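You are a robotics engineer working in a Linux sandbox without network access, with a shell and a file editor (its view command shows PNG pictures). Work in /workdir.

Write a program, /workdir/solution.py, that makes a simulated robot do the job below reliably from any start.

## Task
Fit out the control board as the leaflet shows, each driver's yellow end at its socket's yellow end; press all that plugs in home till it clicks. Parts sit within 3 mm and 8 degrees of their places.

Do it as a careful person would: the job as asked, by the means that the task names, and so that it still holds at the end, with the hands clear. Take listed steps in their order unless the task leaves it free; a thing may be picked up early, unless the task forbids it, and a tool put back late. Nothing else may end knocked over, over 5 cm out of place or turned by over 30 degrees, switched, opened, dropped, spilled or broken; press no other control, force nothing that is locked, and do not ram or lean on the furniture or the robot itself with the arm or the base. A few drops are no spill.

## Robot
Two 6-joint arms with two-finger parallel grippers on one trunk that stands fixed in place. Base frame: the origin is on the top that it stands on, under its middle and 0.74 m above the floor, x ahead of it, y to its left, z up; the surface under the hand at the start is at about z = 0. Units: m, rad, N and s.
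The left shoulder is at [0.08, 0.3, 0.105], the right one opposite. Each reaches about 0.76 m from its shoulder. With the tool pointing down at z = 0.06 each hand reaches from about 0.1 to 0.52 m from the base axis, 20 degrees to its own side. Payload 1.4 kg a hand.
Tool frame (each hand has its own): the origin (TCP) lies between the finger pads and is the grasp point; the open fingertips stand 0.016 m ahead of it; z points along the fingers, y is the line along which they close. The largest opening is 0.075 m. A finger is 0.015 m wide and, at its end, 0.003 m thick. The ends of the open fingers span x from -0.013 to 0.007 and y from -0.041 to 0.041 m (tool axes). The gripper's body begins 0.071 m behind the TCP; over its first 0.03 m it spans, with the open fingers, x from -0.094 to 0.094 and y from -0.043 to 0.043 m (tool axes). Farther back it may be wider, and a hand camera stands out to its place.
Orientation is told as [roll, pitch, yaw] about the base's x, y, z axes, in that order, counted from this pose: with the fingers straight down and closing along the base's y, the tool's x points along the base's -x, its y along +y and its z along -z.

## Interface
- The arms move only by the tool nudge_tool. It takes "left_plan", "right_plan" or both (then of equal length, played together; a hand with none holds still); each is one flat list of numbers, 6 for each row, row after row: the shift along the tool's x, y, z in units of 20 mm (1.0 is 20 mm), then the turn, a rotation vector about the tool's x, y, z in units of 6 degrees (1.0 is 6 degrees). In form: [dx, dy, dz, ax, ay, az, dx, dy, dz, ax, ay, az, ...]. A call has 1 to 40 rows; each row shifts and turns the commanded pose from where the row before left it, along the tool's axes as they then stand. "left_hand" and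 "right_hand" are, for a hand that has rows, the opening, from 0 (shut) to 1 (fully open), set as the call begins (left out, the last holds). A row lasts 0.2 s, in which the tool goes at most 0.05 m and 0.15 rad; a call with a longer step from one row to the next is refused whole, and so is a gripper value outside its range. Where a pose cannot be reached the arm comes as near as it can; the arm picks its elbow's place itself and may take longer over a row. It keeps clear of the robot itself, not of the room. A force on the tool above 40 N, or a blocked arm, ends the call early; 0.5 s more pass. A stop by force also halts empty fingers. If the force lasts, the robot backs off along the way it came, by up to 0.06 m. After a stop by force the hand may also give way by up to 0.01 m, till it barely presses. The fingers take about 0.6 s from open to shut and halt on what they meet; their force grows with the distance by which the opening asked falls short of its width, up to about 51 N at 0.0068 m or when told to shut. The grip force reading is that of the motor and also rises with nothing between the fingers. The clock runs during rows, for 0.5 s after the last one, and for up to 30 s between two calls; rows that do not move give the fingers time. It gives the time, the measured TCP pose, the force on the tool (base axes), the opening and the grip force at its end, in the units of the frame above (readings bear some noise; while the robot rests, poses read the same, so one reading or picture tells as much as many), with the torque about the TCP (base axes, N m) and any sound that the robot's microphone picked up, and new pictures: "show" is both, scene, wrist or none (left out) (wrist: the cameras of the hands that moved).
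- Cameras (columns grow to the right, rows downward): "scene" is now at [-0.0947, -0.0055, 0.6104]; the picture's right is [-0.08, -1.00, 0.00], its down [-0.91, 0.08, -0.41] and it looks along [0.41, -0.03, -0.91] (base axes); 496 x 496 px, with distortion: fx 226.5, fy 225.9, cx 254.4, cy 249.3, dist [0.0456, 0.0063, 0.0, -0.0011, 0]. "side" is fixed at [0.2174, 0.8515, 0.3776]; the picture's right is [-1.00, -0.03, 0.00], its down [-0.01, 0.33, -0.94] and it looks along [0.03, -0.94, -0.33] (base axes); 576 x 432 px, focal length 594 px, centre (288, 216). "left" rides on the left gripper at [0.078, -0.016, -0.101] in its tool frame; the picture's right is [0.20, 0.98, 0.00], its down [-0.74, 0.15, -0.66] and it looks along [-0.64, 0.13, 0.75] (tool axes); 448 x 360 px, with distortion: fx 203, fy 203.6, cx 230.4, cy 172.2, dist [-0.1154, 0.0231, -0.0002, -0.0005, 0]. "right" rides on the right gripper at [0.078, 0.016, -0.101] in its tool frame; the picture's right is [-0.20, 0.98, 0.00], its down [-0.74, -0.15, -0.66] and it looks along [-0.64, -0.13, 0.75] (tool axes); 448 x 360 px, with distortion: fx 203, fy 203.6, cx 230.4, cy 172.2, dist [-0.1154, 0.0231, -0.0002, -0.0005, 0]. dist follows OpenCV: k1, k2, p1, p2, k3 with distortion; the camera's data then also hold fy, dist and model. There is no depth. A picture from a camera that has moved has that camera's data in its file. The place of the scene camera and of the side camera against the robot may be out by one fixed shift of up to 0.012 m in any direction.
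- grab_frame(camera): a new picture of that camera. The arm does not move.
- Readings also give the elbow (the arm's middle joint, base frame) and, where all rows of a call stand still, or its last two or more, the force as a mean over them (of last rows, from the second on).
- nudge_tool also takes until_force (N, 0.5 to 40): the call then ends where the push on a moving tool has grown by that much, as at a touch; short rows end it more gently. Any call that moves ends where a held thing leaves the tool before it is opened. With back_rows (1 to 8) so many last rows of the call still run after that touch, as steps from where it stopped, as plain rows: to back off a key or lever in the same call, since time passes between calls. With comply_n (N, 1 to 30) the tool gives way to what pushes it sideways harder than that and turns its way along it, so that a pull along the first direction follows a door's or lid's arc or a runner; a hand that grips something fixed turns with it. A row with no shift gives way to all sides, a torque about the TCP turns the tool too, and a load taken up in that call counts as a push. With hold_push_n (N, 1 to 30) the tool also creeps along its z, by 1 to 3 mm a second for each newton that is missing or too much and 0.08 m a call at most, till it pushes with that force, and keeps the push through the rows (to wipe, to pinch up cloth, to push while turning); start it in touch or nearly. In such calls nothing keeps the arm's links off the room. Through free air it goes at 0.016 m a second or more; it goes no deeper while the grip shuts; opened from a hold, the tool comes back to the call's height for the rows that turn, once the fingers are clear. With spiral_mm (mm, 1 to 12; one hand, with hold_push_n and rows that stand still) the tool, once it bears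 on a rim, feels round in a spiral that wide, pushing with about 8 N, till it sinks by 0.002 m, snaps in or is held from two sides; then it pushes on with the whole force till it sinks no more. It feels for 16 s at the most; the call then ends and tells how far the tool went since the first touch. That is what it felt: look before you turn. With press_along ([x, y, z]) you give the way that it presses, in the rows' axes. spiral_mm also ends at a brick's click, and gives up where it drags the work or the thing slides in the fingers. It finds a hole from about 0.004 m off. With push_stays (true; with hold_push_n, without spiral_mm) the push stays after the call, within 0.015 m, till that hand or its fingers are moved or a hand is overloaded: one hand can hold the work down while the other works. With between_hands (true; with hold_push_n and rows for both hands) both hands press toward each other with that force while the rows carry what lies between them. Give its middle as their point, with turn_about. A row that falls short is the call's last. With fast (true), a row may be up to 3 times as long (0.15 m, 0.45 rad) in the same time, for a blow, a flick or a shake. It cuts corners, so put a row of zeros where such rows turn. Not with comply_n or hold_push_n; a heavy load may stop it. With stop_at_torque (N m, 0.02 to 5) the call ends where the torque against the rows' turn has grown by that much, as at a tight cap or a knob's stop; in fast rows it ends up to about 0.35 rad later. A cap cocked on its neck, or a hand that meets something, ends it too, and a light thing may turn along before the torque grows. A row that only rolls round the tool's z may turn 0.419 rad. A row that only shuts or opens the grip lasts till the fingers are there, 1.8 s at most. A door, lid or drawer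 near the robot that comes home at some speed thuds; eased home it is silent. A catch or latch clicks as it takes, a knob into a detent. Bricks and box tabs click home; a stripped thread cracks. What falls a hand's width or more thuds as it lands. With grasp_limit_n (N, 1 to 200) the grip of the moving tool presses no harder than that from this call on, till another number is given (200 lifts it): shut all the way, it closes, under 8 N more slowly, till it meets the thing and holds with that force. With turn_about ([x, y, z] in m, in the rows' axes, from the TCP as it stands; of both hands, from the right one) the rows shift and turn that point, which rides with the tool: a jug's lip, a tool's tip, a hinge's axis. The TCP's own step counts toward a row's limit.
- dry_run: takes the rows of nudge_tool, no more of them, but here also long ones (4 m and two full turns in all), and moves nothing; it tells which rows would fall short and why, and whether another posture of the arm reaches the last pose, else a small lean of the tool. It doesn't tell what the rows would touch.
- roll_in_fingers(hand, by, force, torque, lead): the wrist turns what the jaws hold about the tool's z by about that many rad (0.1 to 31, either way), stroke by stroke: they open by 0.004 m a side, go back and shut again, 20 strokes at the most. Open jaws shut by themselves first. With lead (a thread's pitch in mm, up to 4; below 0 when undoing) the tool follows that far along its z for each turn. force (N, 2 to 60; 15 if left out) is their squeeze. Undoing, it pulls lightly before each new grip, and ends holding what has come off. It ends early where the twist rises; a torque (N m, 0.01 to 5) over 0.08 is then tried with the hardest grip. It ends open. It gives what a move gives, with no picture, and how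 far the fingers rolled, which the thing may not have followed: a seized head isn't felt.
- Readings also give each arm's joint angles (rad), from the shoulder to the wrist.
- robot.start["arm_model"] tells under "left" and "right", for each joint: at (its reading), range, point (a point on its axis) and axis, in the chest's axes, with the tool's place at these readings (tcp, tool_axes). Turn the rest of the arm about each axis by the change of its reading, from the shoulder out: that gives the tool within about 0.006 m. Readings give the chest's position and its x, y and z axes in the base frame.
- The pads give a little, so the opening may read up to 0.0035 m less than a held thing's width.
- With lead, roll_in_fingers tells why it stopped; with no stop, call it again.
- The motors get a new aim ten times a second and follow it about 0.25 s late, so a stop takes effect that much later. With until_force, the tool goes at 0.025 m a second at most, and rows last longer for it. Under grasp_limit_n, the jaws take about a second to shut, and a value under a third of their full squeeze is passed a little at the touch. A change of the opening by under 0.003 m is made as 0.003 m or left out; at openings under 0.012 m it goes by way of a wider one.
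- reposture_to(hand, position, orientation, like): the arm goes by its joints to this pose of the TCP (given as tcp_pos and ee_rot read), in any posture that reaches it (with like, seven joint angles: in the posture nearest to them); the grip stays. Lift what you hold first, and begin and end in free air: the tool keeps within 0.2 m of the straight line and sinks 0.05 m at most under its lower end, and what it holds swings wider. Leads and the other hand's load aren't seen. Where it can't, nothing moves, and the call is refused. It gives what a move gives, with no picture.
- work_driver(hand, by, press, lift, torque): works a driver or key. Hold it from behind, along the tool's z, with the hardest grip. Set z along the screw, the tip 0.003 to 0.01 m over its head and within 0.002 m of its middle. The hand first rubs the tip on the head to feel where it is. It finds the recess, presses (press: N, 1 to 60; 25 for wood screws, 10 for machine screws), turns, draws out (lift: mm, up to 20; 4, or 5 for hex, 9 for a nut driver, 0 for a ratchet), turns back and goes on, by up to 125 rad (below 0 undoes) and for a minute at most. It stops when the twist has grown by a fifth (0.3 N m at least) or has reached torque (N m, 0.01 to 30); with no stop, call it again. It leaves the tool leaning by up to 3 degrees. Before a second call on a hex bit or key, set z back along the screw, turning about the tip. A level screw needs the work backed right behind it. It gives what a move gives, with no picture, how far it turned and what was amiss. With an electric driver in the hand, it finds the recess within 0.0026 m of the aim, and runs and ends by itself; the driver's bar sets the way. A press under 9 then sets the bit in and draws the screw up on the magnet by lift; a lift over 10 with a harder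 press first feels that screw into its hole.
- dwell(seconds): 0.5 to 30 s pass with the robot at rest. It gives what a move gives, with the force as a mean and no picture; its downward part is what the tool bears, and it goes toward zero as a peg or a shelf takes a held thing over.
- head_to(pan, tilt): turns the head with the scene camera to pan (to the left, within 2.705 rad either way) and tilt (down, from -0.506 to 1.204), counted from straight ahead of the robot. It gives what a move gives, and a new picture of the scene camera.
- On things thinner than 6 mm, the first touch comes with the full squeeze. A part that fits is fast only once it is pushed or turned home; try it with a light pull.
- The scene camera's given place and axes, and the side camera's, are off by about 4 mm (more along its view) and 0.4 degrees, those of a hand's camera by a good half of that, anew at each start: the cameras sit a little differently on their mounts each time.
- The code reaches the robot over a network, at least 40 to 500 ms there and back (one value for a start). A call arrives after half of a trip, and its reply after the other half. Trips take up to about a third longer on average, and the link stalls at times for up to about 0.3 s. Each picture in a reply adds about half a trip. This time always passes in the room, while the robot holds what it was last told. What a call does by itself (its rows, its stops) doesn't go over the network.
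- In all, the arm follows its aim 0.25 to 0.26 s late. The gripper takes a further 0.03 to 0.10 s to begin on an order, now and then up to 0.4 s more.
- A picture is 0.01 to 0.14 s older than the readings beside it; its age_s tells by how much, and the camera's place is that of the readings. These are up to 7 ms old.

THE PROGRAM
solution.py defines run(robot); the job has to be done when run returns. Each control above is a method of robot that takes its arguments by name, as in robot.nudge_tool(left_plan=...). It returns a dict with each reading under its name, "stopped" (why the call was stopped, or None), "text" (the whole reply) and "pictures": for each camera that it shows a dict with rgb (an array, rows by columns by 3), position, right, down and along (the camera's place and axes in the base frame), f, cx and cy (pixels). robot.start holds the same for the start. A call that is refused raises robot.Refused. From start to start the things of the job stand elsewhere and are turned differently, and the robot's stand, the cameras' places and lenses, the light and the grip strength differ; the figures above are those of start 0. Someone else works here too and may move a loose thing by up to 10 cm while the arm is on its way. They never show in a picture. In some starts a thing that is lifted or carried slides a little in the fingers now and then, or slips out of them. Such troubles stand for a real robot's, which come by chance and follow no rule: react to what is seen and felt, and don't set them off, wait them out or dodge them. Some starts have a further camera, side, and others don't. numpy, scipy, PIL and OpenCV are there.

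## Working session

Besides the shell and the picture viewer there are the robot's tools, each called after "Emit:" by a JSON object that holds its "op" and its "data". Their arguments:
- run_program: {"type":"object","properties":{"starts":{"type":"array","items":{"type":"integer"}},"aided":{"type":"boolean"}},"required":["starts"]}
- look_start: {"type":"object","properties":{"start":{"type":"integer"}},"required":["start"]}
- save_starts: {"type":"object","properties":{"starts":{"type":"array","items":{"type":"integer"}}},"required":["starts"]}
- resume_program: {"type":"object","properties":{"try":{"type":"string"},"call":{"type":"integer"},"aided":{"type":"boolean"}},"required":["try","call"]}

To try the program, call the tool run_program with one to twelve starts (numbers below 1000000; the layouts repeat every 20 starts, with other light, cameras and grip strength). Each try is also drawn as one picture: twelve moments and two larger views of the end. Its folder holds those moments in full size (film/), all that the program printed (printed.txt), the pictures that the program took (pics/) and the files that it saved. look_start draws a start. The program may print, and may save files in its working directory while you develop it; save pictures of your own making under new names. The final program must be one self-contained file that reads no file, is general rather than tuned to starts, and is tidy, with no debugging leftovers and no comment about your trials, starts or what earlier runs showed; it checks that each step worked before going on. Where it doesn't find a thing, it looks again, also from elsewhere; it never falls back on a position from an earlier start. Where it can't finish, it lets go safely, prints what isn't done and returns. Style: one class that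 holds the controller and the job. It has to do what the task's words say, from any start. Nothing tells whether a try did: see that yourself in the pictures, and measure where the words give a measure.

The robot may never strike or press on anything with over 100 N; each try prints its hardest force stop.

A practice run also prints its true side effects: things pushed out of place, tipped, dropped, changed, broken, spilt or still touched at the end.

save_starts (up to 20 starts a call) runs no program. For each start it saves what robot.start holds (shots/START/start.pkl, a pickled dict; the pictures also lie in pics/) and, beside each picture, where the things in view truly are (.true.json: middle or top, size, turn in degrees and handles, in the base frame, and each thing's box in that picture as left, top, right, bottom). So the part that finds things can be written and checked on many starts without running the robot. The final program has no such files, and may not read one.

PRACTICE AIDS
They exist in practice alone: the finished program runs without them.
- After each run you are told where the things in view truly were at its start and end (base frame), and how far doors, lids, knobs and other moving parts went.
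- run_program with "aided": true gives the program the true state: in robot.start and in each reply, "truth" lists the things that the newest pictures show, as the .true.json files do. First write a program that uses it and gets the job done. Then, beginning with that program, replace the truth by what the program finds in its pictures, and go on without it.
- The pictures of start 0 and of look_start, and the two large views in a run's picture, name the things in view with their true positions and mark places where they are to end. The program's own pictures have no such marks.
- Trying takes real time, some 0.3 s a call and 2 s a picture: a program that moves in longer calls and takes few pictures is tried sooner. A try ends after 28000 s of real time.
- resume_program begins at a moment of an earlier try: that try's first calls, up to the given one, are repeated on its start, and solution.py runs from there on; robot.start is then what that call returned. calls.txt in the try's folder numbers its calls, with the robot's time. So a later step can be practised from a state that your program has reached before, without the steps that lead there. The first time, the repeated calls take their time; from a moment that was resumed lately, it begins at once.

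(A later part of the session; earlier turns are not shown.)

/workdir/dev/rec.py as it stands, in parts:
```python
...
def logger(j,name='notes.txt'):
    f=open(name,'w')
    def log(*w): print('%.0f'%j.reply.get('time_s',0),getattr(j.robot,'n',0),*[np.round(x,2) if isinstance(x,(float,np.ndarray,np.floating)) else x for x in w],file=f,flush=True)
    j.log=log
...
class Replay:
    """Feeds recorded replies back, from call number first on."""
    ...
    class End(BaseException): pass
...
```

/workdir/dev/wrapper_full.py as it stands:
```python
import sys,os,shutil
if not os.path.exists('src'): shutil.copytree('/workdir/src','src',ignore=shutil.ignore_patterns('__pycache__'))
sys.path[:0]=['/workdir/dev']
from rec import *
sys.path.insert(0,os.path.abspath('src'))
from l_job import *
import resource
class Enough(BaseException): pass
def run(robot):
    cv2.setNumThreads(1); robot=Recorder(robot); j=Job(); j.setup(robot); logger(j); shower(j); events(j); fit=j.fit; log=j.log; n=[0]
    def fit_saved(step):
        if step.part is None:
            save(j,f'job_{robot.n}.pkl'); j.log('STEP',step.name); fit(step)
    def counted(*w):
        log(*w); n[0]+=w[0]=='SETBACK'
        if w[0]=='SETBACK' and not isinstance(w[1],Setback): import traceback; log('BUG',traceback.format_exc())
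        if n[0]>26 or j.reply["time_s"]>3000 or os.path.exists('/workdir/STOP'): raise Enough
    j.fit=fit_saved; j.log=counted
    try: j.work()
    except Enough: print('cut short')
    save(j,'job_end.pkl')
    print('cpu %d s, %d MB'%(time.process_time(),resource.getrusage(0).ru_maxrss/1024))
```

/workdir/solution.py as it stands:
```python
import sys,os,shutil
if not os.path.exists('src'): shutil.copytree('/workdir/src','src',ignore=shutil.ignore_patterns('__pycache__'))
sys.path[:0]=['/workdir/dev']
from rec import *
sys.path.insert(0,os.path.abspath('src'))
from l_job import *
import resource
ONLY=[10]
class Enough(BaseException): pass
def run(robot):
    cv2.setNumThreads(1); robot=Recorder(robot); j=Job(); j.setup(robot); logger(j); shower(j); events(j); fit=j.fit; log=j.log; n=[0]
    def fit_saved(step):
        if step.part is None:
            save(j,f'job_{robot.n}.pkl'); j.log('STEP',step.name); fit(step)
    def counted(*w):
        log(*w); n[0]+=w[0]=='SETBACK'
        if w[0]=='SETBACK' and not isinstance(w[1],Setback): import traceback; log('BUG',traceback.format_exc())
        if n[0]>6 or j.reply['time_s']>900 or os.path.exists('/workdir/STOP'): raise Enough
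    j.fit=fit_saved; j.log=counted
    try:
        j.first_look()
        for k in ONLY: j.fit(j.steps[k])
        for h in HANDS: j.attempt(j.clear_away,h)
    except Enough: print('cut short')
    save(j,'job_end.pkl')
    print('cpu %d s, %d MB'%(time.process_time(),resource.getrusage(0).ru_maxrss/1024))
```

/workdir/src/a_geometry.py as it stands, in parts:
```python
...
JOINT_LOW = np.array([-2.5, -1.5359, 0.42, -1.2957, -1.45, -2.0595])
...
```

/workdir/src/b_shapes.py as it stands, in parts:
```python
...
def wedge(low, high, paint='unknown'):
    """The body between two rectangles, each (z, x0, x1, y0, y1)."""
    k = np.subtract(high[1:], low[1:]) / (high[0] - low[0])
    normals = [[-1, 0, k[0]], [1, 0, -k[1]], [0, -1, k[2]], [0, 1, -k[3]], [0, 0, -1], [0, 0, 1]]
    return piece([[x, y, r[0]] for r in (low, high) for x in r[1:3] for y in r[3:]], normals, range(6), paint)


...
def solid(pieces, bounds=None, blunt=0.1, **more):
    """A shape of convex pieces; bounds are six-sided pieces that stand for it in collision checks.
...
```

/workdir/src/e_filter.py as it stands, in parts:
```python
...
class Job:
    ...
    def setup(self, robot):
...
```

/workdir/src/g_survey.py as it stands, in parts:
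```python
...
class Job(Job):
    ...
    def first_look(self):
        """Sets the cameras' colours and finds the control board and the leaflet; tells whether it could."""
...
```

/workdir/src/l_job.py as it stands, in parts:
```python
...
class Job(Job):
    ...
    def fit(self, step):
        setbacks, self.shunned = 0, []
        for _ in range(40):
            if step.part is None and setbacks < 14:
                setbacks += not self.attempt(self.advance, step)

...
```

```bash
cd /workdir; diff -r src_before_tidy src -x __pycache__ | cut -c1-170 | head -330
```

```text
diff -r -x __pycache__ src_before_tidy/b_shapes.py src/b_shapes.py
50c50
< def solid(pieces, bounds=None, **more):
---
> def solid(pieces, bounds=None, blunt=0.1, **more):
54c54
<     key 1 what cannot be predicted.
---
>     key 1 what cannot be predicted. No fit of the shape is believed to better than blunt pixels.
67c67
<         firsts=np.cumsum([0] + [len(p.verts) for p in pieces[:-1]]), stencils=None, grasps=None,
---
>         firsts=np.cumsum([0] + [len(p.verts) for p in pieces[:-1]]), blunt=blunt, stencils=None, grasps=None,
diff -r -x __pycache__ src_before_tidy/c_models.py src/c_models.py
23c23
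<     return solid(pieces + body + camera, blunt=0.1)
---
>     return solid(pieces + body + camera)
50a51
> EITHER_WAY = [np.eye(4), HALF_TURN]
88c89
<     return solid(body + details, body + bounds, marks=np.array(marks) * MM, blunt=0.1)
---
>     return solid(body + details, body + bounds, marks=np.array(marks) * MM)
92,93c93,98
<     """Like every part: the plane z = 0 meets its seat, and it plugs in along -z."""
<     body = [block(span(0, 15.2), span(0, 20.3), (2.5, 4.1), 'white'), block(span(0, 14), (5.3, 10), (4.1, 10), 'yellow')]
---
>     """Like every part, it plugs in along -z by the length plug, till the plane z = 0 meets its seat.
> 
>     twins are the ways round in which a part fits, ups the directions that point up when it lies loose.
>     """
>     body = [block(span(0, 15.2), span(0, 20.3), (2.5, 4.1), 'white'),
>             block(span(0, 14), (5.3, 10), (4.1, 10), 'yellow')]
101,102c106,107
<     return solid(body + details, body + bounds, kind='driver', colour=colour, top=np.array([0, -1.5, 16]) * MM, twins=[np.eye(4)], plug=6 * MM, blunt=0.1,
<                  ups=np.array([X_AXIS, -X_AXIS, Y_AXIS, -Y_AXIS, -Z_AXIS]))
---
>     return solid(body + details, body + bounds, kind='driver', colour=colour, twins=[np.eye(4)], plug=6 * MM,
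>                  top=np.array([0, -1.5, 16]) * MM, ups=np.array([X_AXIS, -X_AXIS, Y_AXIS, -Y_AXIS, -Z_AXIS]))
108,109c113
<     return solid(pieces, kind='fuse', colour=colour, twins=[np.eye(4), HALF_TURN], plug=7 * MM, blunt=0.1,
<                  ups=np.array([X_AXIS, -X_AXIS]))
---
>     return solid(pieces, kind='fuse', colour=colour, twins=EITHER_WAY, plug=7 * MM, ups=np.array([X_AXIS, -X_AXIS]))
115,116c119
<     return solid(pieces, kind='relay', colour='orange', twins=[np.eye(4), HALF_TURN], plug=9 * MM, blunt=0.1,
<                  ups=np.r_[np.eye(3), -np.eye(3)])
---
>     return solid(pieces, kind='relay', colour='orange', twins=EITHER_WAY, plug=9 * MM, ups=np.r_[np.eye(3), -np.eye(3)])
123c126
<     return solid(pieces + [shield], pieces, kind='radio', colour='purple', twins=[np.eye(4), HALF_TURN], plug=6 * MM, blunt=0.1,
---
>     return solid(pieces + [shield], pieces, kind='radio', colour='purple', twins=EITHER_WAY, plug=6 * MM,
129,130c132,133
<     return solid([bevelled(*body[:2], (-1.5, 40.5), 0.9, 'ivory'), plug], [block(*body), plug], kind='stick', colour='ivory',
<                  twins=[np.eye(4), HALF_TURN], plug=12 * MM, blunt=0.1, ups=np.array([Y_AXIS, -Y_AXIS]))
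---
>     return solid([bevelled(*body[:2], (-1.5, 40.5), 0.9, 'ivory'), plug], [block(*body), plug], kind='stick',
>                  colour='ivory', twins=EITHER_WAY, plug=12 * MM, ups=np.array([Y_AXIS, -Y_AXIS]))
138,139c141,142
<     return solid(deck + details, deck + legs, kind='bridge', colour='grey', twins=[np.eye(4), HALF_TURN], plug=16.4 * MM,
<                  blunt=0.1, ups=np.array([Y_AXIS, -Y_AXIS, Z_AXIS, -Z_AXIS]))
---
>     return solid(deck + details, deck + legs, kind='bridge', colour='grey', twins=EITHER_WAY, plug=16.4 * MM,
>                  ups=np.array([Y_AXIS, -Y_AXIS, Z_AXIS, -Z_AXIS]))
151c154,155
<     return [Record(name=name, shape=shape, part=None, presses=0, shifts=0, seat=pose(spin(X_AXIS, np.pi / 2 * (shape.kind == 'stick')), np.array(at) * MM))
---
>     return [Record(name=name, shape=shape, part=None, presses=0, shifts=0,
>                    seat=pose(spin(X_AXIS, np.pi / 2 * (shape.kind == 'stick')), np.array(at) * MM))
162c166,167
<         groups = [holder(x, y, 22.5, 29.3, 19, (-6.35, 6.35), 21.6) for x, y in ((-65, -75), (0, -75), (65, -75), (0, 0))]
---
>         groups = [holder(x, y, 22.5, 29.3, 19, (-6.35, 6.35), 21.6)
>                   for x, y in ((-65, -75), (0, -75), (65, -75), (0, 0))]
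diff -r -x __pycache__ src_before_tidy/d_vision.py src/d_vision.py
198c198
<     return X, poses, np.linalg.inv(total)
---
>     return X, poses
212c212,213
<     masks, free = shape.named[keys], cv2.erode((keys != 1).astype(np.uint8), np.ones((5, 5), np.uint8), borderValue=0) > 0
---
>     masks = shape.named[keys]
>     free = cv2.erode((keys != 1).astype(np.uint8), np.ones((5, 5), np.uint8), borderValue=0) > 0
241c242,243
<     return Record(X=X, score=score[top[0]] - 0.012 * best @ firmness @ best, length=length, info=J.T * weight @ J, pull=np.zeros(6))
---
>     return Record(X=X, score=score[top[0]] - 0.012 * best @ firmness @ best, length=length,
>                   info=J.T * weight @ J, pull=np.zeros(6))
249c251
<     """Moves a large shape onto the picture by matching patches round its marks; also tells how many of how many agree."""
---
>     """Moves a large shape onto the picture by matching patches round its marks; tells how many of how many agree."""
354c356,357
<     centres = carry(pose(rolls, spot), np.pad(shifts[scores.argmax(0)] - slack, [(0, 0), (0, 0), (0, 1)]) * stencils.cell)
---
>     offsets = np.pad(shifts[scores.argmax(0)] - slack, [(0, 0), (0, 0), (0, 1)]) * stencils.cell
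>     centres = carry(pose(rolls, spot), offsets)
414,415c417,419
<         match = sum(cv2.filter2D(plan[..., k], -1, cv2.warpAffine(masks[..., shape.names.index(paint)], turn, (size, size)),
<                                  borderType=cv2.BORDER_CONSTANT) for k, paint in enumerate(paints))
---
>         turned = [cv2.warpAffine(masks[..., shape.names.index(paint)], turn, (size, size)) for paint in paints]
>         match = sum(cv2.filter2D(plan[..., k], -1, mask, borderType=cv2.BORDER_CONSTANT)
>                     for k, mask in enumerate(turned))
diff -r -x __pycache__ src_before_tidy/e_filter.py src/e_filter.py
209c209
<         """Measures the control board or a parts board in a picture; tells whether it is there, or None if little shows."""
---
>         """Measures one of the boards in a picture; tells whether it is there, or None if little of it shows."""
223c223,224
<             fit = align(view, shape, X, others, belief, [(0, 4)]) if seen else align(view, shape, belief.X, others, belief, [(1, 5), (0, 5)])
---
>             start, softs = (X, [(0, 4)]) if seen else (belief.X, [(1, 5), (0, 5)])
>             fit = align(view, shape, start, others, belief, softs)
diff -r -x __pycache__ src_before_tidy/f_motion.py src/f_motion.py
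63c63
<         """Leads the joints' aims along a path, beyond what the tool touches. A hand that backs the board meets the force."""
---
>         """Leads the joints' aims along a path, beyond what the tool touches. A backing hand meets the force."""
68c68,69
<             options[backer.hand + '_plan'], self.aims[backer.hand] = rows_for(tool_at(backer.hand, aims)).ravel().tolist(), aims[-1]
---
>             options[backer.hand + '_plan'] = rows_for(tool_at(backer.hand, aims)).ravel().tolist()
>             self.aims[backer.hand] = aims[-1]
145c146,147
<             self.exert(hand, self.leg(hand, self.aims[hand], self.q[hand], *((0.01, 0.04) if self.backer else (0.02, 0.08))))
---
>             step, turn = (0.01, 0.04) if self.backer else (0.02, 0.08)
>             self.exert(hand, self.leg(hand, self.aims[hand], self.q[hand], step, turn))
151c153
<         for k in range(tries):
---
>         for _ in range(tries):
164c166
<         self.log('settle', hand, k, miss * 1e3)
---
>         self.log('settle', hand, _, miss * 1e3)
176a179,182
>     def rolled(self, directions):
>         """Rotations whose z axes are these directions, each rolled by a random angle."""
>         return facing(directions) @ spin(Z_AXIS, self.rng.uniform(-np.pi, np.pi, len(directions)))
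> 
182c188,189
<         seen, whole = ((render(lens, window, part.shape, X, others)[0] > 1).sum() for others in (self.others(view, part), ()))
---
>         seen, whole = ((render(lens, window, part.shape, X, others)[0] > 1).sum()
>                        for others in (self.others(view, part), ()))
189c196
<         R = facing(-side) @ spin(Z_AXIS, self.rng.uniform(-np.pi, np.pi, count)) @ np.swapaxes(facing(ray), 1, 2)
---
>         R = self.rolled(-side) @ np.swapaxes(facing(ray), 1, 2)
196c203,204
<             sight = spot + side[some, None] * np.geomspace(0.01 if target else 0.18 * distance[some], distance[some], 24).T[..., None]
---
>             along = np.geomspace(0.01 if target else 0.18 * distance[some], distance[some], 24).T
>             sight = spot + side[some, None] * along[..., None]
diff -r -x __pycache__ src_before_tidy/g_survey.py src/g_survey.py
31c31
<         """Measures the control board in a picture; if it has been moved, it is searched for and the step is given up."""
---
>         """Measures the control board in a picture; if it has been moved, it is found anew and the step is given up."""
34c34,35
<             before, scene = carry(self.board.X, self.board.shape.marks), view if view.name == 'scene' else self.snap('scene')
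---
>             before = carry(self.board.X, self.board.shape.marks)
>             scene = view if view.name == 'scene' else self.snap('scene')
44c45,46
<         found = plan_search(np.concatenate([plan, -plan], -1), LEAFLET_FOOT, ['paper', 'wood'], np.radians(np.arange(-20, 21, 2)))
---
>         yaws = np.radians(np.arange(-20, 21, 2))
>         found = plan_search(np.concatenate([plan, -plan], -1), LEAFLET_FOOT, ['paper', 'wood'], yaws)
64c66,67
<         plan = self.plan(views, 0.018, ['pink', 'ply'], [PAINT[name] for name in ('wood', 'grain', 'paper', 'orange', 'scarlet')])
---
>         grounds = [PAINT[name] for name in ('wood', 'grain', 'paper', 'orange', 'scarlet')]
>         plan = self.plan(views, 0.018, ['pink', 'ply'], grounds)
68,69c71,72
<         found = plan_search(plan, tray.shape, ['pink', 'ply'], np.radians(np.arange(-120, -59, 2)))
<         if tray.X is not None and norm(carry(found[0][1], tray.shape.marks) - carry(tray.X, tray.shape.marks)).max() > 0.025:
---
>         X = plan_search(plan, tray.shape, ['pink', 'ply'], np.radians(np.arange(-120, -59, 2)))[0][1]
>         if tray.X is not None and norm(carry(X, tray.shape.marks) - carry(tray.X, tray.shape.marks)).max() > 0.025:
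71c74
<         self.place(tray, found[0][1], ON_TABLE)
---
>         self.place(tray, X, ON_TABLE)
diff -r -x __pycache__ src_before_tidy/h_parts.py src/h_parts.py
4c4,5
< QUARTER_TURNS = turn_of((spin(Z_AXIS, np.arange(4)[:, None] * np.pi / 2) @ facing(np.r_[np.eye(3), -np.eye(3)])).reshape(-1, 3, 3))
---
> QUARTER_TURNS = turn_of(np.concatenate([spin(Z_AXIS, k * np.pi / 2) @ facing(np.r_[np.eye(3), -np.eye(3)])
>                                         for k in range(4)]))
38c39,40
<         view.signs = (signs * np.array([*SIGNS.values()], F32)).max(-1) * self.masked(view, things=self.known(aboard)).open
---
>         uncovered = self.masked(view, things=self.known(aboard)).open
>         view.signs = (signs * np.array([*SIGNS.values()], F32)).max(-1) * uncovered
43,44c45,47
<         return Record(view=view, into=into, others=self.others(view, thing), grain=carry(into, spot)[2] / view.lens.f / MM,
<                       grounds=[*grounds_round(view, carry(into, spot), radius), PAINT['pink']])
---
>         seen = carry(into, spot)
>         return Record(view=view, into=into, others=self.others(view, thing), grain=seen[2] / view.lens.f / MM,
>                       grounds=[*grounds_round(view, seen, radius), PAINT['pink']])
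49c52,53
<         grid = np.stack(np.meshgrid(spot[0] + steps, spot[1] + steps, steps + 0.031 + 0.04 * self.aboard(spot)), -1).reshape(21, -1, 3)
---
>         heights = steps + 0.031 + 0.04 * self.aboard(spot)
>         grid = np.stack(np.meshgrid(spot[0] + steps, spot[1] + steps, heights), -1).reshape(len(steps), -1, 3)
75c79,80
<         return Record(value=value * len(shots) + 150 * lying(shape, X), shape=shape, X=shifted(poses[0], middle - middles[0]))
---
>         return Record(value=value * len(shots) + 150 * lying(shape, X), shape=shape,
>                       X=shifted(poses[0], middle - middles[0]))
83c88
<         X, poses, cov = align_all(shots, shape, X, softs, 0.002 if flat else 0.4)
---
>         X, poses = align_all(shots, shape, X, softs, 0.002 if flat else 0.4)
89c94
<         return Record(value=colour * len(shots) + 0.4 * edges + 150 * lying(shape, X), shape=shape, X=X, colour=colour, edges=edges)
---
>         return Record(value=colour * len(shots) + 0.4 * edges + 150 * lying(shape, X), shape=shape, X=X)
119,120c124,126
<         self.place(part, shifted(X, rests * lifts[clear.argmax()] * Z_AXIS),
<                    scatter([0.002, 0.002, 0.0007 if rests else 0.002], np.array([0.04, 0.04, 0.06]) * min(1, 0.04 / shape.radius)))
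---
>         cov = scatter([0.002, 0.002, 0.0007 if rests else 0.002],
>                       np.array([0.04, 0.04, 0.06]) * min(1, 0.04 / shape.radius))
>         self.place(part, shifted(X, rests * lifts[clear.argmax()] * Z_AXIS), cov)
133d138
<         spot = np.median(carry(np.array(found), shape.middle), 0)
137,138c142,143
<         ideas = [self.refined(shots, self.placed(shots, shape, shifted(X, 0.004 * Z_AXIS)), [3] * 5 + [1.5] * 5 + [0.5] * 5)
<                  for X in found]
---
>         softs = [3] * 5 + [1.5] * 5 + [0.5] * 5
>         ideas = [self.refined(shots, self.placed(shots, shape, shifted(X, 0.004 * Z_AXIS)), softs) for X in found]
149c154
<         """Spots on the table, or on the control board, where the pictures show something unknown; the clearest first."""
---
>         """Spots on the table, or on the control board, where the pictures show something unknown, clearest first."""
176c181,182
<             total = 3 * np.maximum((side @ np.array(sides).T).max(1) - 0.55, 0) + 4 * np.maximum(0.5 - side[:, 2], 0) + 8 * far
---
>             alike_side = np.maximum((side @ np.array(sides).T).max(1) - 0.55, 0)
>             total = 3 * alike_side + 4 * np.maximum(0.5 - side[:, 2], 0) + 8 * far
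diff -r -x __pycache__ src_before_tidy/i_grasps.py src/i_grasps.py
3a4
> GRASP_DEPTHS = [3.5, 4.5, 6, 8, 10.5, 14, 19]
12c13,14
<         steps = [np.arange(a + cell / 2, b, cell) if k != axis else [0] for k, (a, b) in enumerate(zip(low.min(0), high.max(0)))]
---
>         steps = [np.arange(a + cell / 2, b, cell) if k != axis else [0]
>                  for k, (a, b) in enumerate(zip(low.min(0), high.max(0)))]
23c25
<                 across, depth = np.meshgrid(np.linspace(-1, 1, 5) * min((x1 - x0) / 4, 0.02), [3.5, 4.5, 6, 8, 10.5, 14, 19])
---
>                 across, depth = np.meshgrid(np.linspace(-1, 1, 5) * min((x1 - x0) / 4, 0.02), GRASP_DEPTHS)
28c30,31
<                 touch = (under & body & (abs(back - 0.0125) < 0.0105) & (x > -0.014)) & (faces[:, None] > reach[..., None] - 0.0012)
---
>                 pads = under & body & (abs(back - 0.0125) < 0.0105) & (x > -0.014)
>                 touch = pads & (faces[:, None] > reach[..., None] - 0.0012)
32c35,36
<                     rows.append((pose(R, R @ origins[k] + offset), reach[:, k].sum(), points[touch[:, k].all(0) | touch[0, k]].mean(0) + offset, area[k]))
---
>                     contact = points[touch[0, k]].mean(0) + offset
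>                     rows.append((pose(R, R @ origins[k] + offset), reach[:, k].sum(), contact, area[k]))
79c83,84
<         rough = Record(G=inv(X) @ pose(R, tips - R @ TIP), width=width, give=width, contact=0 * tips, firm=cost + 3, cost=cost)
---
>         rough = Record(G=inv(X) @ pose(R, tips - R @ TIP), width=width, give=width, contact=0 * tips,
>                        firm=cost + 3, cost=cost)
90,91c95,96
<             apart = norm(carry(grasps.G, TIP) - carry(G, TIP)) / 0.006, norm(norm(grasps.G[:, :3, :3] - G[:3, :3])) / 0.6
<             cost += 0.4 + 2 * np.exp(-apart[0] ** 2 - apart[1] ** 2)
---
>             apart, turned = norm(carry(grasps.G, TIP) - carry(G, TIP)), norm(norm(grasps.G[:, :3, :3] - G[:3, :3]))
>             cost += 0.4 + 2 * np.exp(-(apart / 0.006) ** 2 - (turned / 0.6) ** 2)
95c100
<         """The grasps that a hand can reach and leave at a part's pose and carry off by a lift; with their cost there."""
---
>         """The grasps that a hand can reach and leave at a part's pose and carry off by a lift, with their cost."""
108,109c113,114
<         keep = room > -0.0015
<         return some(grasps, keep, (0.7 * pinch_cost(aside, 0.004) + (0.4 + 200 * spare) * pinch_cost(room, spare))[keep])
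---
>         keep, cost = room > -0.0015, 0.7 * pinch_cost(aside, 0.004) + (0.4 + 200 * spare) * pinch_cost(room, spare)
>         return some(grasps, keep, cost[keep])
116c121,122
<         return self.workable(hand, grasps or self.grasps(part.shape), self.where(part), self.lift_of(part), 1.0, self.walls(None, [part]))
---
>         grasps = grasps or self.grasps(part.shape)
>         return self.workable(hand, grasps, self.where(part), self.lift_of(part), 1.0, self.walls(None, [part]))
119c125
<         """The grasps with which a hand can plug a part in, each with the seat, in the board's frame, that it leads to."""
---
>         """The grasps with which a hand can plug a part in, each with its seat in the board's frame."""
123c129,130
<             fits = self.workable(hand, grasps, X, (step.shape.plug + 0.02) * unit(X[:3, 2] + Z_AXIS), 0.75, walls, 0.006)
---
>             lift = (step.shape.plug + 0.02) * unit(X[:3, 2] + Z_AXIS)
>             fits = self.workable(hand, grasps, X, lift, 0.75, walls, 0.006)
125c132,133
<             fits.cost += 0.6 * fits.cost + 60 * norm(fits.contact[:, :2]) + 1.5 * norm(aim) + 3 * (joint_room(fits.q + aim) < 0.03)
---
>             fits.cost += 0.6 * fits.cost + 60 * norm(fits.contact[:, :2])
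>             fits.cost += 1.5 * norm(aim) + 3 * (joint_room(fits.q + aim) < 0.03)
145c153,154
<             cost[a, b] = np.where(room > 0.0005, 1 + 2.5 * pinch_cost(room, 0.005) + 3 * np.maximum(rel[a, b, 2, 2], 0), np.inf)
---
>             awkward = 1 + 2.5 * pinch_cost(room, 0.005) + 3 * np.maximum(rel[a, b, 2, 2], 0)
>             cost[a, b] = np.where(room > 0.0005, awkward, np.inf)
152c161,164
<         starts = {part.holder: self.as_held(part)} if part.holder in HANDS else {hand: self.picks(hand, part) for hand in HANDS}
---
>         if part.holder in HANDS:
>             starts = {part.holder: self.as_held(part)}
>         else:
>             starts = {hand: self.picks(hand, part) for hand in HANDS}
170c182,183
<                 plans.append(Record(cost=total.min(), hands=hands, grasps=[some(*pair) for pair in zip(layers, chosen)]))
---
>                 chain = [some(*pair) for pair in zip(layers, chosen)]
>                 plans.append(Record(cost=total.min(), hands=hands, grasps=chain))
diff -r -x __pycache__ src_before_tidy/j_handle.py src/j_handle.py
4c4,5
```

```bash
cd /workdir; diff -r src_before_tidy src -x __pycache__ | cut -c1-150 | tail -n +330 | grep '^>' ; sleep 60; cat /tmp/dry_a.txt; cd dev; grep -n "setup" *.py | head -5
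```

```text
> SLIPS = {None: scatter([0.004, 0.004, 0.0003], [0.03, 0.03, 0.15]),
>          'board': scatter([0.0015, 0.0015, 0.004], [0.1, 0.1, 0.06]),
>         shape, others, held = part.shape, self.others(view, part), part.holder in HANDS
>         grounds = [*BEDS, PAINT['pcb']]
>         if shape.kind != 'bridge':
>             grounds = grounds_round(view, belief.pivot, 1.5 * shape.radius)
>                 fit.value = fit.score + (0.05 + 8 / fit.length + 0.4 * held) * fit.near
>                 fit.there = fit.score + 2 * max(colour, 0) > 2.1 or held
>                 edges = fit.edges / area
>                 fit.value = colour + edges + (0.1 + 40 / area) * fit.near
>                 fit.there = max(colour + 0.5 * edges, edges + 0.3 * held) > 0.2 - 0.5 * fit.near
>         doubt = scatter([1e-4, 1e-4, norm(belief.pivot) / size], np.array([lean, lean, 0.15]) / size,
>                         facing(belief.pivot))
>         """Measures the boards and a part with a hand's camera; tells whether control board and part were seen."""
>             behind = np.maximum(side @ axis, 0) * (part.shape.kind == 'stick')
>             return 3 * ((side @ own) ** 2 + (side[:, 2] - 0.45) ** 2 + behind) + 10 * far
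>         openings = np.array([grasp.width, wide_of(grasp.width)])[:, None, None]
>         room = self.room(hand, q, self.walls(hand, [part]), openings, False).min()
>         turns = self.rolled(self.rng.normal(size=(count, 3)))
>         (a, reach_a), (b, reach_b) = (self.joints(hand, np.array([T[keep], backed(T[keep], 0.055)]))
>                                       for hand, T in ((giver, M), (taker, N)))
>         cost = 3 * pinch_cost(np.minimum(reach_a, reach_b).min(0), 0.35)
>         cost += 0.2 * norm((a[0] - self.q[giver]) * JOINT_WEIGHTS) + 3 * M[keep, 2, 3]
>             arms = [self.arm_shapes(hand, Record(q={hand: q[0, k]}, opening=self.opening))[:-1]
>                     for hand, q in ((giver, a), (taker, b))]
>         R = self.rolled(0.4 * self.rng.normal(size=(count, 3)) - Z_AXIS)
>         flat = (X[:, 2, :3] @ shape.ups.T).max(1)
>         cost = pinch_cost(reach.min(0), 0.3) + 3 * norm(spots - (0.3, 0, 0)) + 200 * drop - 3 * flat
>         options = [(hand, self.picks(hand, part, rough)) for hand in HANDS]
>         for hand, grasps in sorted(options, key=lambda option: cheapest(option[1])):
> FEELING = np.array([0, 0, -4.0])
> PLUG_FORCES, HOME_FORCES, BRIDGE_FORCES = ([10, 14, 18, 22], [14, 18, 22, 26]), [12, 18, 22, 26], [8, 13]
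>         """The best pose, in the board's frame, for shut fingers to push on one of these points down to a depth."""
>         R, way = self.rolled(along), unit(push)
>             room = np.minimum(self.room(hand, q[:, some], walls, 0, False),
>                               self.room(hand, q[:, some], other, 0, False) - 0.022).min(0)
>                 return Record(cost=cost[k], hand=hand, M=inv(self.board.X) @ M[k], point=carry(inv(M[k]), points[k]))
>         in_line = norm(off[:3] * [1, 1, 0.2]) < aside and norm(off[3:]) < 60 * aside
>         return in_line and self.rise(part, seat) < part.shape.plug - depth
>         felt = Record(X=X, info=ways @ ways.T, pull=np.zeros(6))
>         self.fuse(part, self.board, felt, carry(X, -part.shape.plug * Z_AXIS))
>         """Where to aim beside the seat, when the part did not go in with the tool at these poses in its frame."""
>         """Leads a plug's end toward an aim while it presses with a force, in the seat's frame; tells where it gets."""
>         """Strokes one edge of a level plug up and down its wall; tells the aim at which the socket has caught it."""
>         up = np.sign(mouth[2, 1])
>         lag = 0.002 + 3 * strain(hand, self.q[hand], mouth[:3, 3], Z_AXIS) ** 2 @ JOINT_STIFFNESS
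>         """Lets the socket catch one edge of a level plug and draws the rest in sideways; tells whether it could."""
>         lift = part.shape.plug - IN_MOUTH
>         side = max((1, -1), key=lambda side: self.elbow_room(part, seat @ pose(rot(side * SKEWED)), lift))
>             forces = BRIDGE_FORCES if part.shape.kind == 'bridge' else PLUG_FORCES[attempt % 2]
>         """Feels a part into a socket in the board's side, which the other hand backs; tells whether it went in."""
>             out = (0.005 - self.tip_of(part, seat)[2]) * self.where(part)[:3, 2]
>             self.settle(hand, shifted(self.tool(hand), out), 0.002)
>         points, along = np.tile(top, (1500, 1)), way + 0.25 * self.rng.normal(size=(1500, 3))
>         forces = BRIDGE_FORCES if part.shape.kind == 'bridge' else HOME_FORCES
>         options = [self.fingertips(hand, points, along, forces[-2] * way, depth, walls) for hand in HANDS]
>         seats = step.seat @ np.array(step.shape.twins)
>         return next((seat for seat in seats if self.sunk(part, seat, depth, aside)), None)
>     def trouble_with(self, part, step):
>         """The cost of getting hold of a part for a step; none if it is held or stands in the step's socket."""
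>         if part.holder is not None or self.socket_of(part, step) is not None:
>             return 0
>         parts = held or [part for part in self.parts
>                          if part.shape is step.shape and part.X is not None and part not in fitted]
>         part = min(parts, key=lambda part: self.trouble_with(part, step))
>         """Runs an action and tells whether it worked; after a setback the hands draw back and the board is checked."""
17 undone [] sim 818 cpu 71 |X LR LR R |Y LR LR R |Z1 LR LR R |Z2 LRL LRL RL X(left hand has missed the drive) RL X(left hand has missed the drive) RL6 X(left hand has missed the drive) RL7 X(left hand has missed the drive) RL RL L |extr LR LR R |10 RL RL L |15 RL RL L |30 RL RL L |rela LR LR R |radi L L |memo RL RL L |fan R R
16 undone [] sim 801 cpu 86 |X LRL LRL RL L |Y LR LR X(right hand has missed the driv) LR6 X(right hand has missed the driv) LR9 X(right hand has missed the driv) LR10 X(right hand has missed the driv) LR LR R |Z1 LR LR R |Z2 R R |extr LR LR R |10 RL RL L |15 RL RL L |30 RL8 RL L |rela LR LR R |radi L L |memo RL RL L |fan R R
build.py:18:out=out.replace('def setup(self, robot):','def __init__(self, robot):')
dry.py:8:    f=Fake(n,seed); j=Job(); j.setup(f); j.rng=np.random.default_rng(seed); j.state[:54]=f.j.state[:54]; f.picture=lambda name:None; out=[]
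fake.py:15:        s.j=j=Job(); j.setup(Record(start=st)); j.things=[]; s.aim={h:tool_reading(st,h) for h in HANDS}
prep11.py:11:    L=load(f'011_start{s}'); st=L[0][2]; j=Job(); j.setup(Record(start=st)); P=st['pictures']; j.log=lambda *a:None
prep12.py:5:    r=Replay(f'012_start{s}'); j=Job(); j.setup(r); j.log=lambda *a:None; j.first_look(); V=j.survey(); j.find_bridge(j.parts[-1],V); j.sweep=V; save(j,f'/tmp/p12_{s}.pkl')
```

```bash
cd /workdir/dev; cat rec.py; cat /tmp/dry_a.txt | tail -1; df -h /workdir | tail -1; du -sh ../runs
```

```text
import os; os.environ["OPENBLAS_NUM_THREADS"]="1"
import sys,pickle,time; sys.path[:0]=['/workdir/src','/workdir/dev']
import numpy as np
np.set_printoptions(precision=2,suppress=True,linewidth=200)
class Recorder:
    def __init__(s,robot):
        s.robot=robot; s.start=robot.start; s.Refused=robot.Refused; s.f=open('log.pkl','wb'); s.n=0; os.path.exists('src') or os.system('mkdir -p src; cp /workdir/src/*.py src/'); s.put('start',{},robot.start)
    def put(s,*a): pickle.dump(a,s.f); s.f.flush()
    def __getattr__(s,name):
        def call(**kw):
            r=getattr(s.robot,name)(**kw); s.n+=1; s.put(name,kw,r); return r
        return call
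def load(run):
    out=[]
    with open(f'/workdir/runs/{run}/log.pkl','rb') as f:
        while True:
            try: out.append(pickle.load(f))
            except Exception: return out
def logger(j,name='notes.txt'):
    f=open(name,'w')
    def log(*w): print('%.0f'%j.reply.get('time_s',0),getattr(j.robot,'n',0),*[np.round(x,2) if isinstance(x,(float,np.ndarray,np.floating)) else x for x in w],file=f,flush=True)
    j.log=log
def save(j,path):
    d={k:v for k,v in vars(j).items() if k not in('robot','log','lenses','lens','shown','fit')+EVENTS}; d['reply']={k:v for k,v in j.reply.items() if k!='pictures'}
    S=[(t.shape,t.shape.stencils,t.shape.grasps) for t in j.things]
    for sh,*_ in S: sh.stencils=sh.grasps=None
    pickle.dump(d,open(path,'wb'))
    for sh,st,gr in S: sh.stencils,sh.grasps=st,gr
def restore(cls,path,robot=None):
    j=cls(); vars(j).update(pickle.load(open(path,'rb'))); j.robot=robot; j.lenses={}; j.lens={}; vars(j).setdefault('shunned',[])
    for s in j.steps: vars(s).setdefault('shifts',0)
    run=os.path.dirname(path)
    with open(run+'/log.pkl','rb') as f: st=pickle.load(f)[2]
    if 'pictures' in st and hasattr(j,'view_of'):
        for h in st['pictures']:
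            if h!='side': j.view_of(h,st['pictures'][h])
    return j
class Replay:
    """Feeds recorded replies back, from call number first on."""
    class Refused(Exception): pass
    class End(BaseException): pass
    def __init__(s,run,first=0): s.L=load(run); s.start=s.L[0][2]; s.n=first
    def __getattr__(s,name):
        def call(**kw):
            s.n+=1
            if s.n>=len(s.L) or s.L[s.n][0]!=name or set(s.L[s.n][1])!=set(kw): raise Replay.End(s.n)
            return s.L[s.n][2]
        return call
def shower(j):
    """Saves a zoomed overlay for each look."""
    import cv2; from mont import overlay,zoom; from d_vision import window_of,carry,inv,crop
    os.makedirs('look',exist_ok=True)
    def shown(view,part):
        if part.X is None: return
        m=carry(inv(j.camera(view)),j.middle(part)); w=window_of(view.lens,m[None],45 if part.shape.radius<.05 else 180)
        if np.diff(w,axis=0).min()<10: return
        f=3 if part.shape.radius<.05 else 1
        im=np.hstack([zoom(np.clip(crop(view.rgb,w),0,255).astype(np.uint8),f),overlay(j,view,[part,j.board],f,w)])
        cv2.imwrite('look/%04d_%s.jpg'%(j.robot.n,view.name),im[...,::-1],[1,92])
    j.shown=shown
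def events(j,path='events.pkl'):
    """Records estimator events for passive replays."""
    f=open(path,'wb')
    def wrap(name):
        inner=getattr(j,name)
        def call(*a):
            b=[('part',j.parts.index(x)) if any(x is p for p in j.parts) else x for x in a]
            pickle.dump((j.robot.n+(name=='look'),name,b),f); f.flush(); return inner(*a)
        setattr(j,name,call)
    for name in EVENTS:
        if hasattr(j,name): wrap(name)
EVENTS=('look','attach','bear','release')
def stream(path):
    out=[]
    with open(path,'rb') as f:
        while True:
            try: out.append(pickle.load(f))
            except Exception: return out
def passive(cls,run,first,last=10**9,each=None,log=None):
    L=load(run); j=restore(cls,f'/workdir/runs/{run}/job_{first}.pkl'); E=stream(f'/workdir/runs/{run}/events.pkl'); from a_geometry import Record
    j.robot=Record(n=first); j.log=log or (lambda *a:None); j.snap=lambda h:j.view_of(h,j.reply['pictures'][h]); j.sight_board=lambda v:j.sight_large(j.board,v)
    if each: each(j)
    for n in range(first+1,min(last+1,len(L))):
        j.robot.n=n
        if L[n][0]=='nudge_tool': j.note(L[n][2])
        for m,name,a in E:
            if m==n: getattr(j,name)(*[j.parts[x[1]] if isinstance(x,tuple) and x[0]=='part' else x for x in a])
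    return j
def rerun(run,first,hook,own=True):
    """Runs the run's own code again on its recorded replies, from a saved job on; hook(j,*words) gets the log."""
    if own: sys.path.insert(0,f'/workdir/runs/{run}/src')
    import l_job,cv2; cv2.setNumThreads(1)
    j=restore(l_job.Job,f'/workdir/runs/{run}/job_{first}.pkl',Replay(run,first)); j.log=lambda *w:hook(j,*w)
    name=[l.split(None,3)[3].strip() for l in open(f'/workdir/runs/{run}/notes.txt',errors='ignore') if l.split()[1:3] in ([str(first),'STEP'],[str(first),'ACT'])][-1]
    j.reply=j.robot.L[first][2]; k=[s.name for s in j.steps].index(name)
    try:
        for s in j.steps[k:]+j.steps: j.fit(s)
    except Replay.End as e: print('replay ends',e)
    return j
16 undone [] sim 801 cpu 86 |X LRL LRL RL L |Y LR LR X(right hand has missed the driv) LR6 X(right hand has missed the driv) LR9 X(right hand has missed the driv) LR10 X(right hand has missed the driv) LR LR R |Z1 LR LR R |Z2 R R |extr LR LR R |10 RL RL L |15 RL RL L |30 RL8 RL L |rela LR LR R |radi L L |memo RL RL L |fan R R
/dev/vda        252G   16G   66G  20% /
11G	../runs
```

```bash
cd /workdir/dev; cat > t90.py <<'EOF'
from rec import *
import sys
sys.path.insert(0,sys.argv[1])
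from l_job import *
cv2.setNumThreads(1)
class Loose(Replay):
    def __getattr__(s,name):
        def call(**kw):
            s.n+=1
            if s.n>=len(s.L) or s.L[s.n][0]!=name or set(s.L[s.n][1])!=set(kw) or s.n>330: raise Replay.End(s.n)
            return s.L[s.n][2]
        return call
import a_geometry,c_models
a_geometry.JOINT_LOW[2]=0.25; c_models.ARM_BALLS[2]=(3,c_models.ARM_BALLS[2][1][:2],0.045)
r=Loose('026_start101'); j=Job(); j.setup(r); j.leaflet.shape=solid([wedge((0, 0, 193, -210, 210), (267, 186, 195, -210, 210))]); logger(j,sys.argv[2])
try:
    j.first_look(); j.fit(j.steps[10])
except Replay.End as e: print('end',e)
EOF
(python3 t90.py /workdir/src /tmp/n1.txt &  python3 t90.py /workdir/src_before_tidy /tmp/n2.txt; wait); wc -l /tmp/n1.txt /tmp/n2.txt; cmp /tmp/n1.txt /tmp/n2.txt; tail -3 /tmp/n1.txt | cut -c1-200; tail -1 /tmp/dry_a.txt
```

```text
   90 /tmp/n1.txt
   90 /tmp/n2.txt
  180 total
289 126 LEAN [-0.    0.   -6.94] [0 0 0] [-0. -0. -8.] at [ 0.63  0.6  -9.09] [-0.03 -0.02  0.12] [ 0.14 -2.7   6.82] 5.52 
291 127 LEAN [ 0.    0.   -9.09] [0 0 0] [ -0.  -0. -12.] at [  0.57   1.02 -15.24] [0.16 0.02 0.06] [-4.54 -4.01 10.99] 10.96 snap
296 131 END memory stick True True [ 0.27  0.46  0.9  -0.23 -5.09  1.58]
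12 undone [] sim 720 cpu 57 |X LR LR R |Y LR LR R |Z1 LR LR R |Z2 LR LR R |extr LR LR R |10 LR10 LR6 R |15 LR LR R |30 RL8 RL7 L |rela LR LR R |radi L L |memo RL RL L |fan R R
```

```bash
cd /workdir; cp dev/wrapper_full.py solution.py; rm -f STOP; rm -rf src_before_tidy
```

```text
(no output)
```

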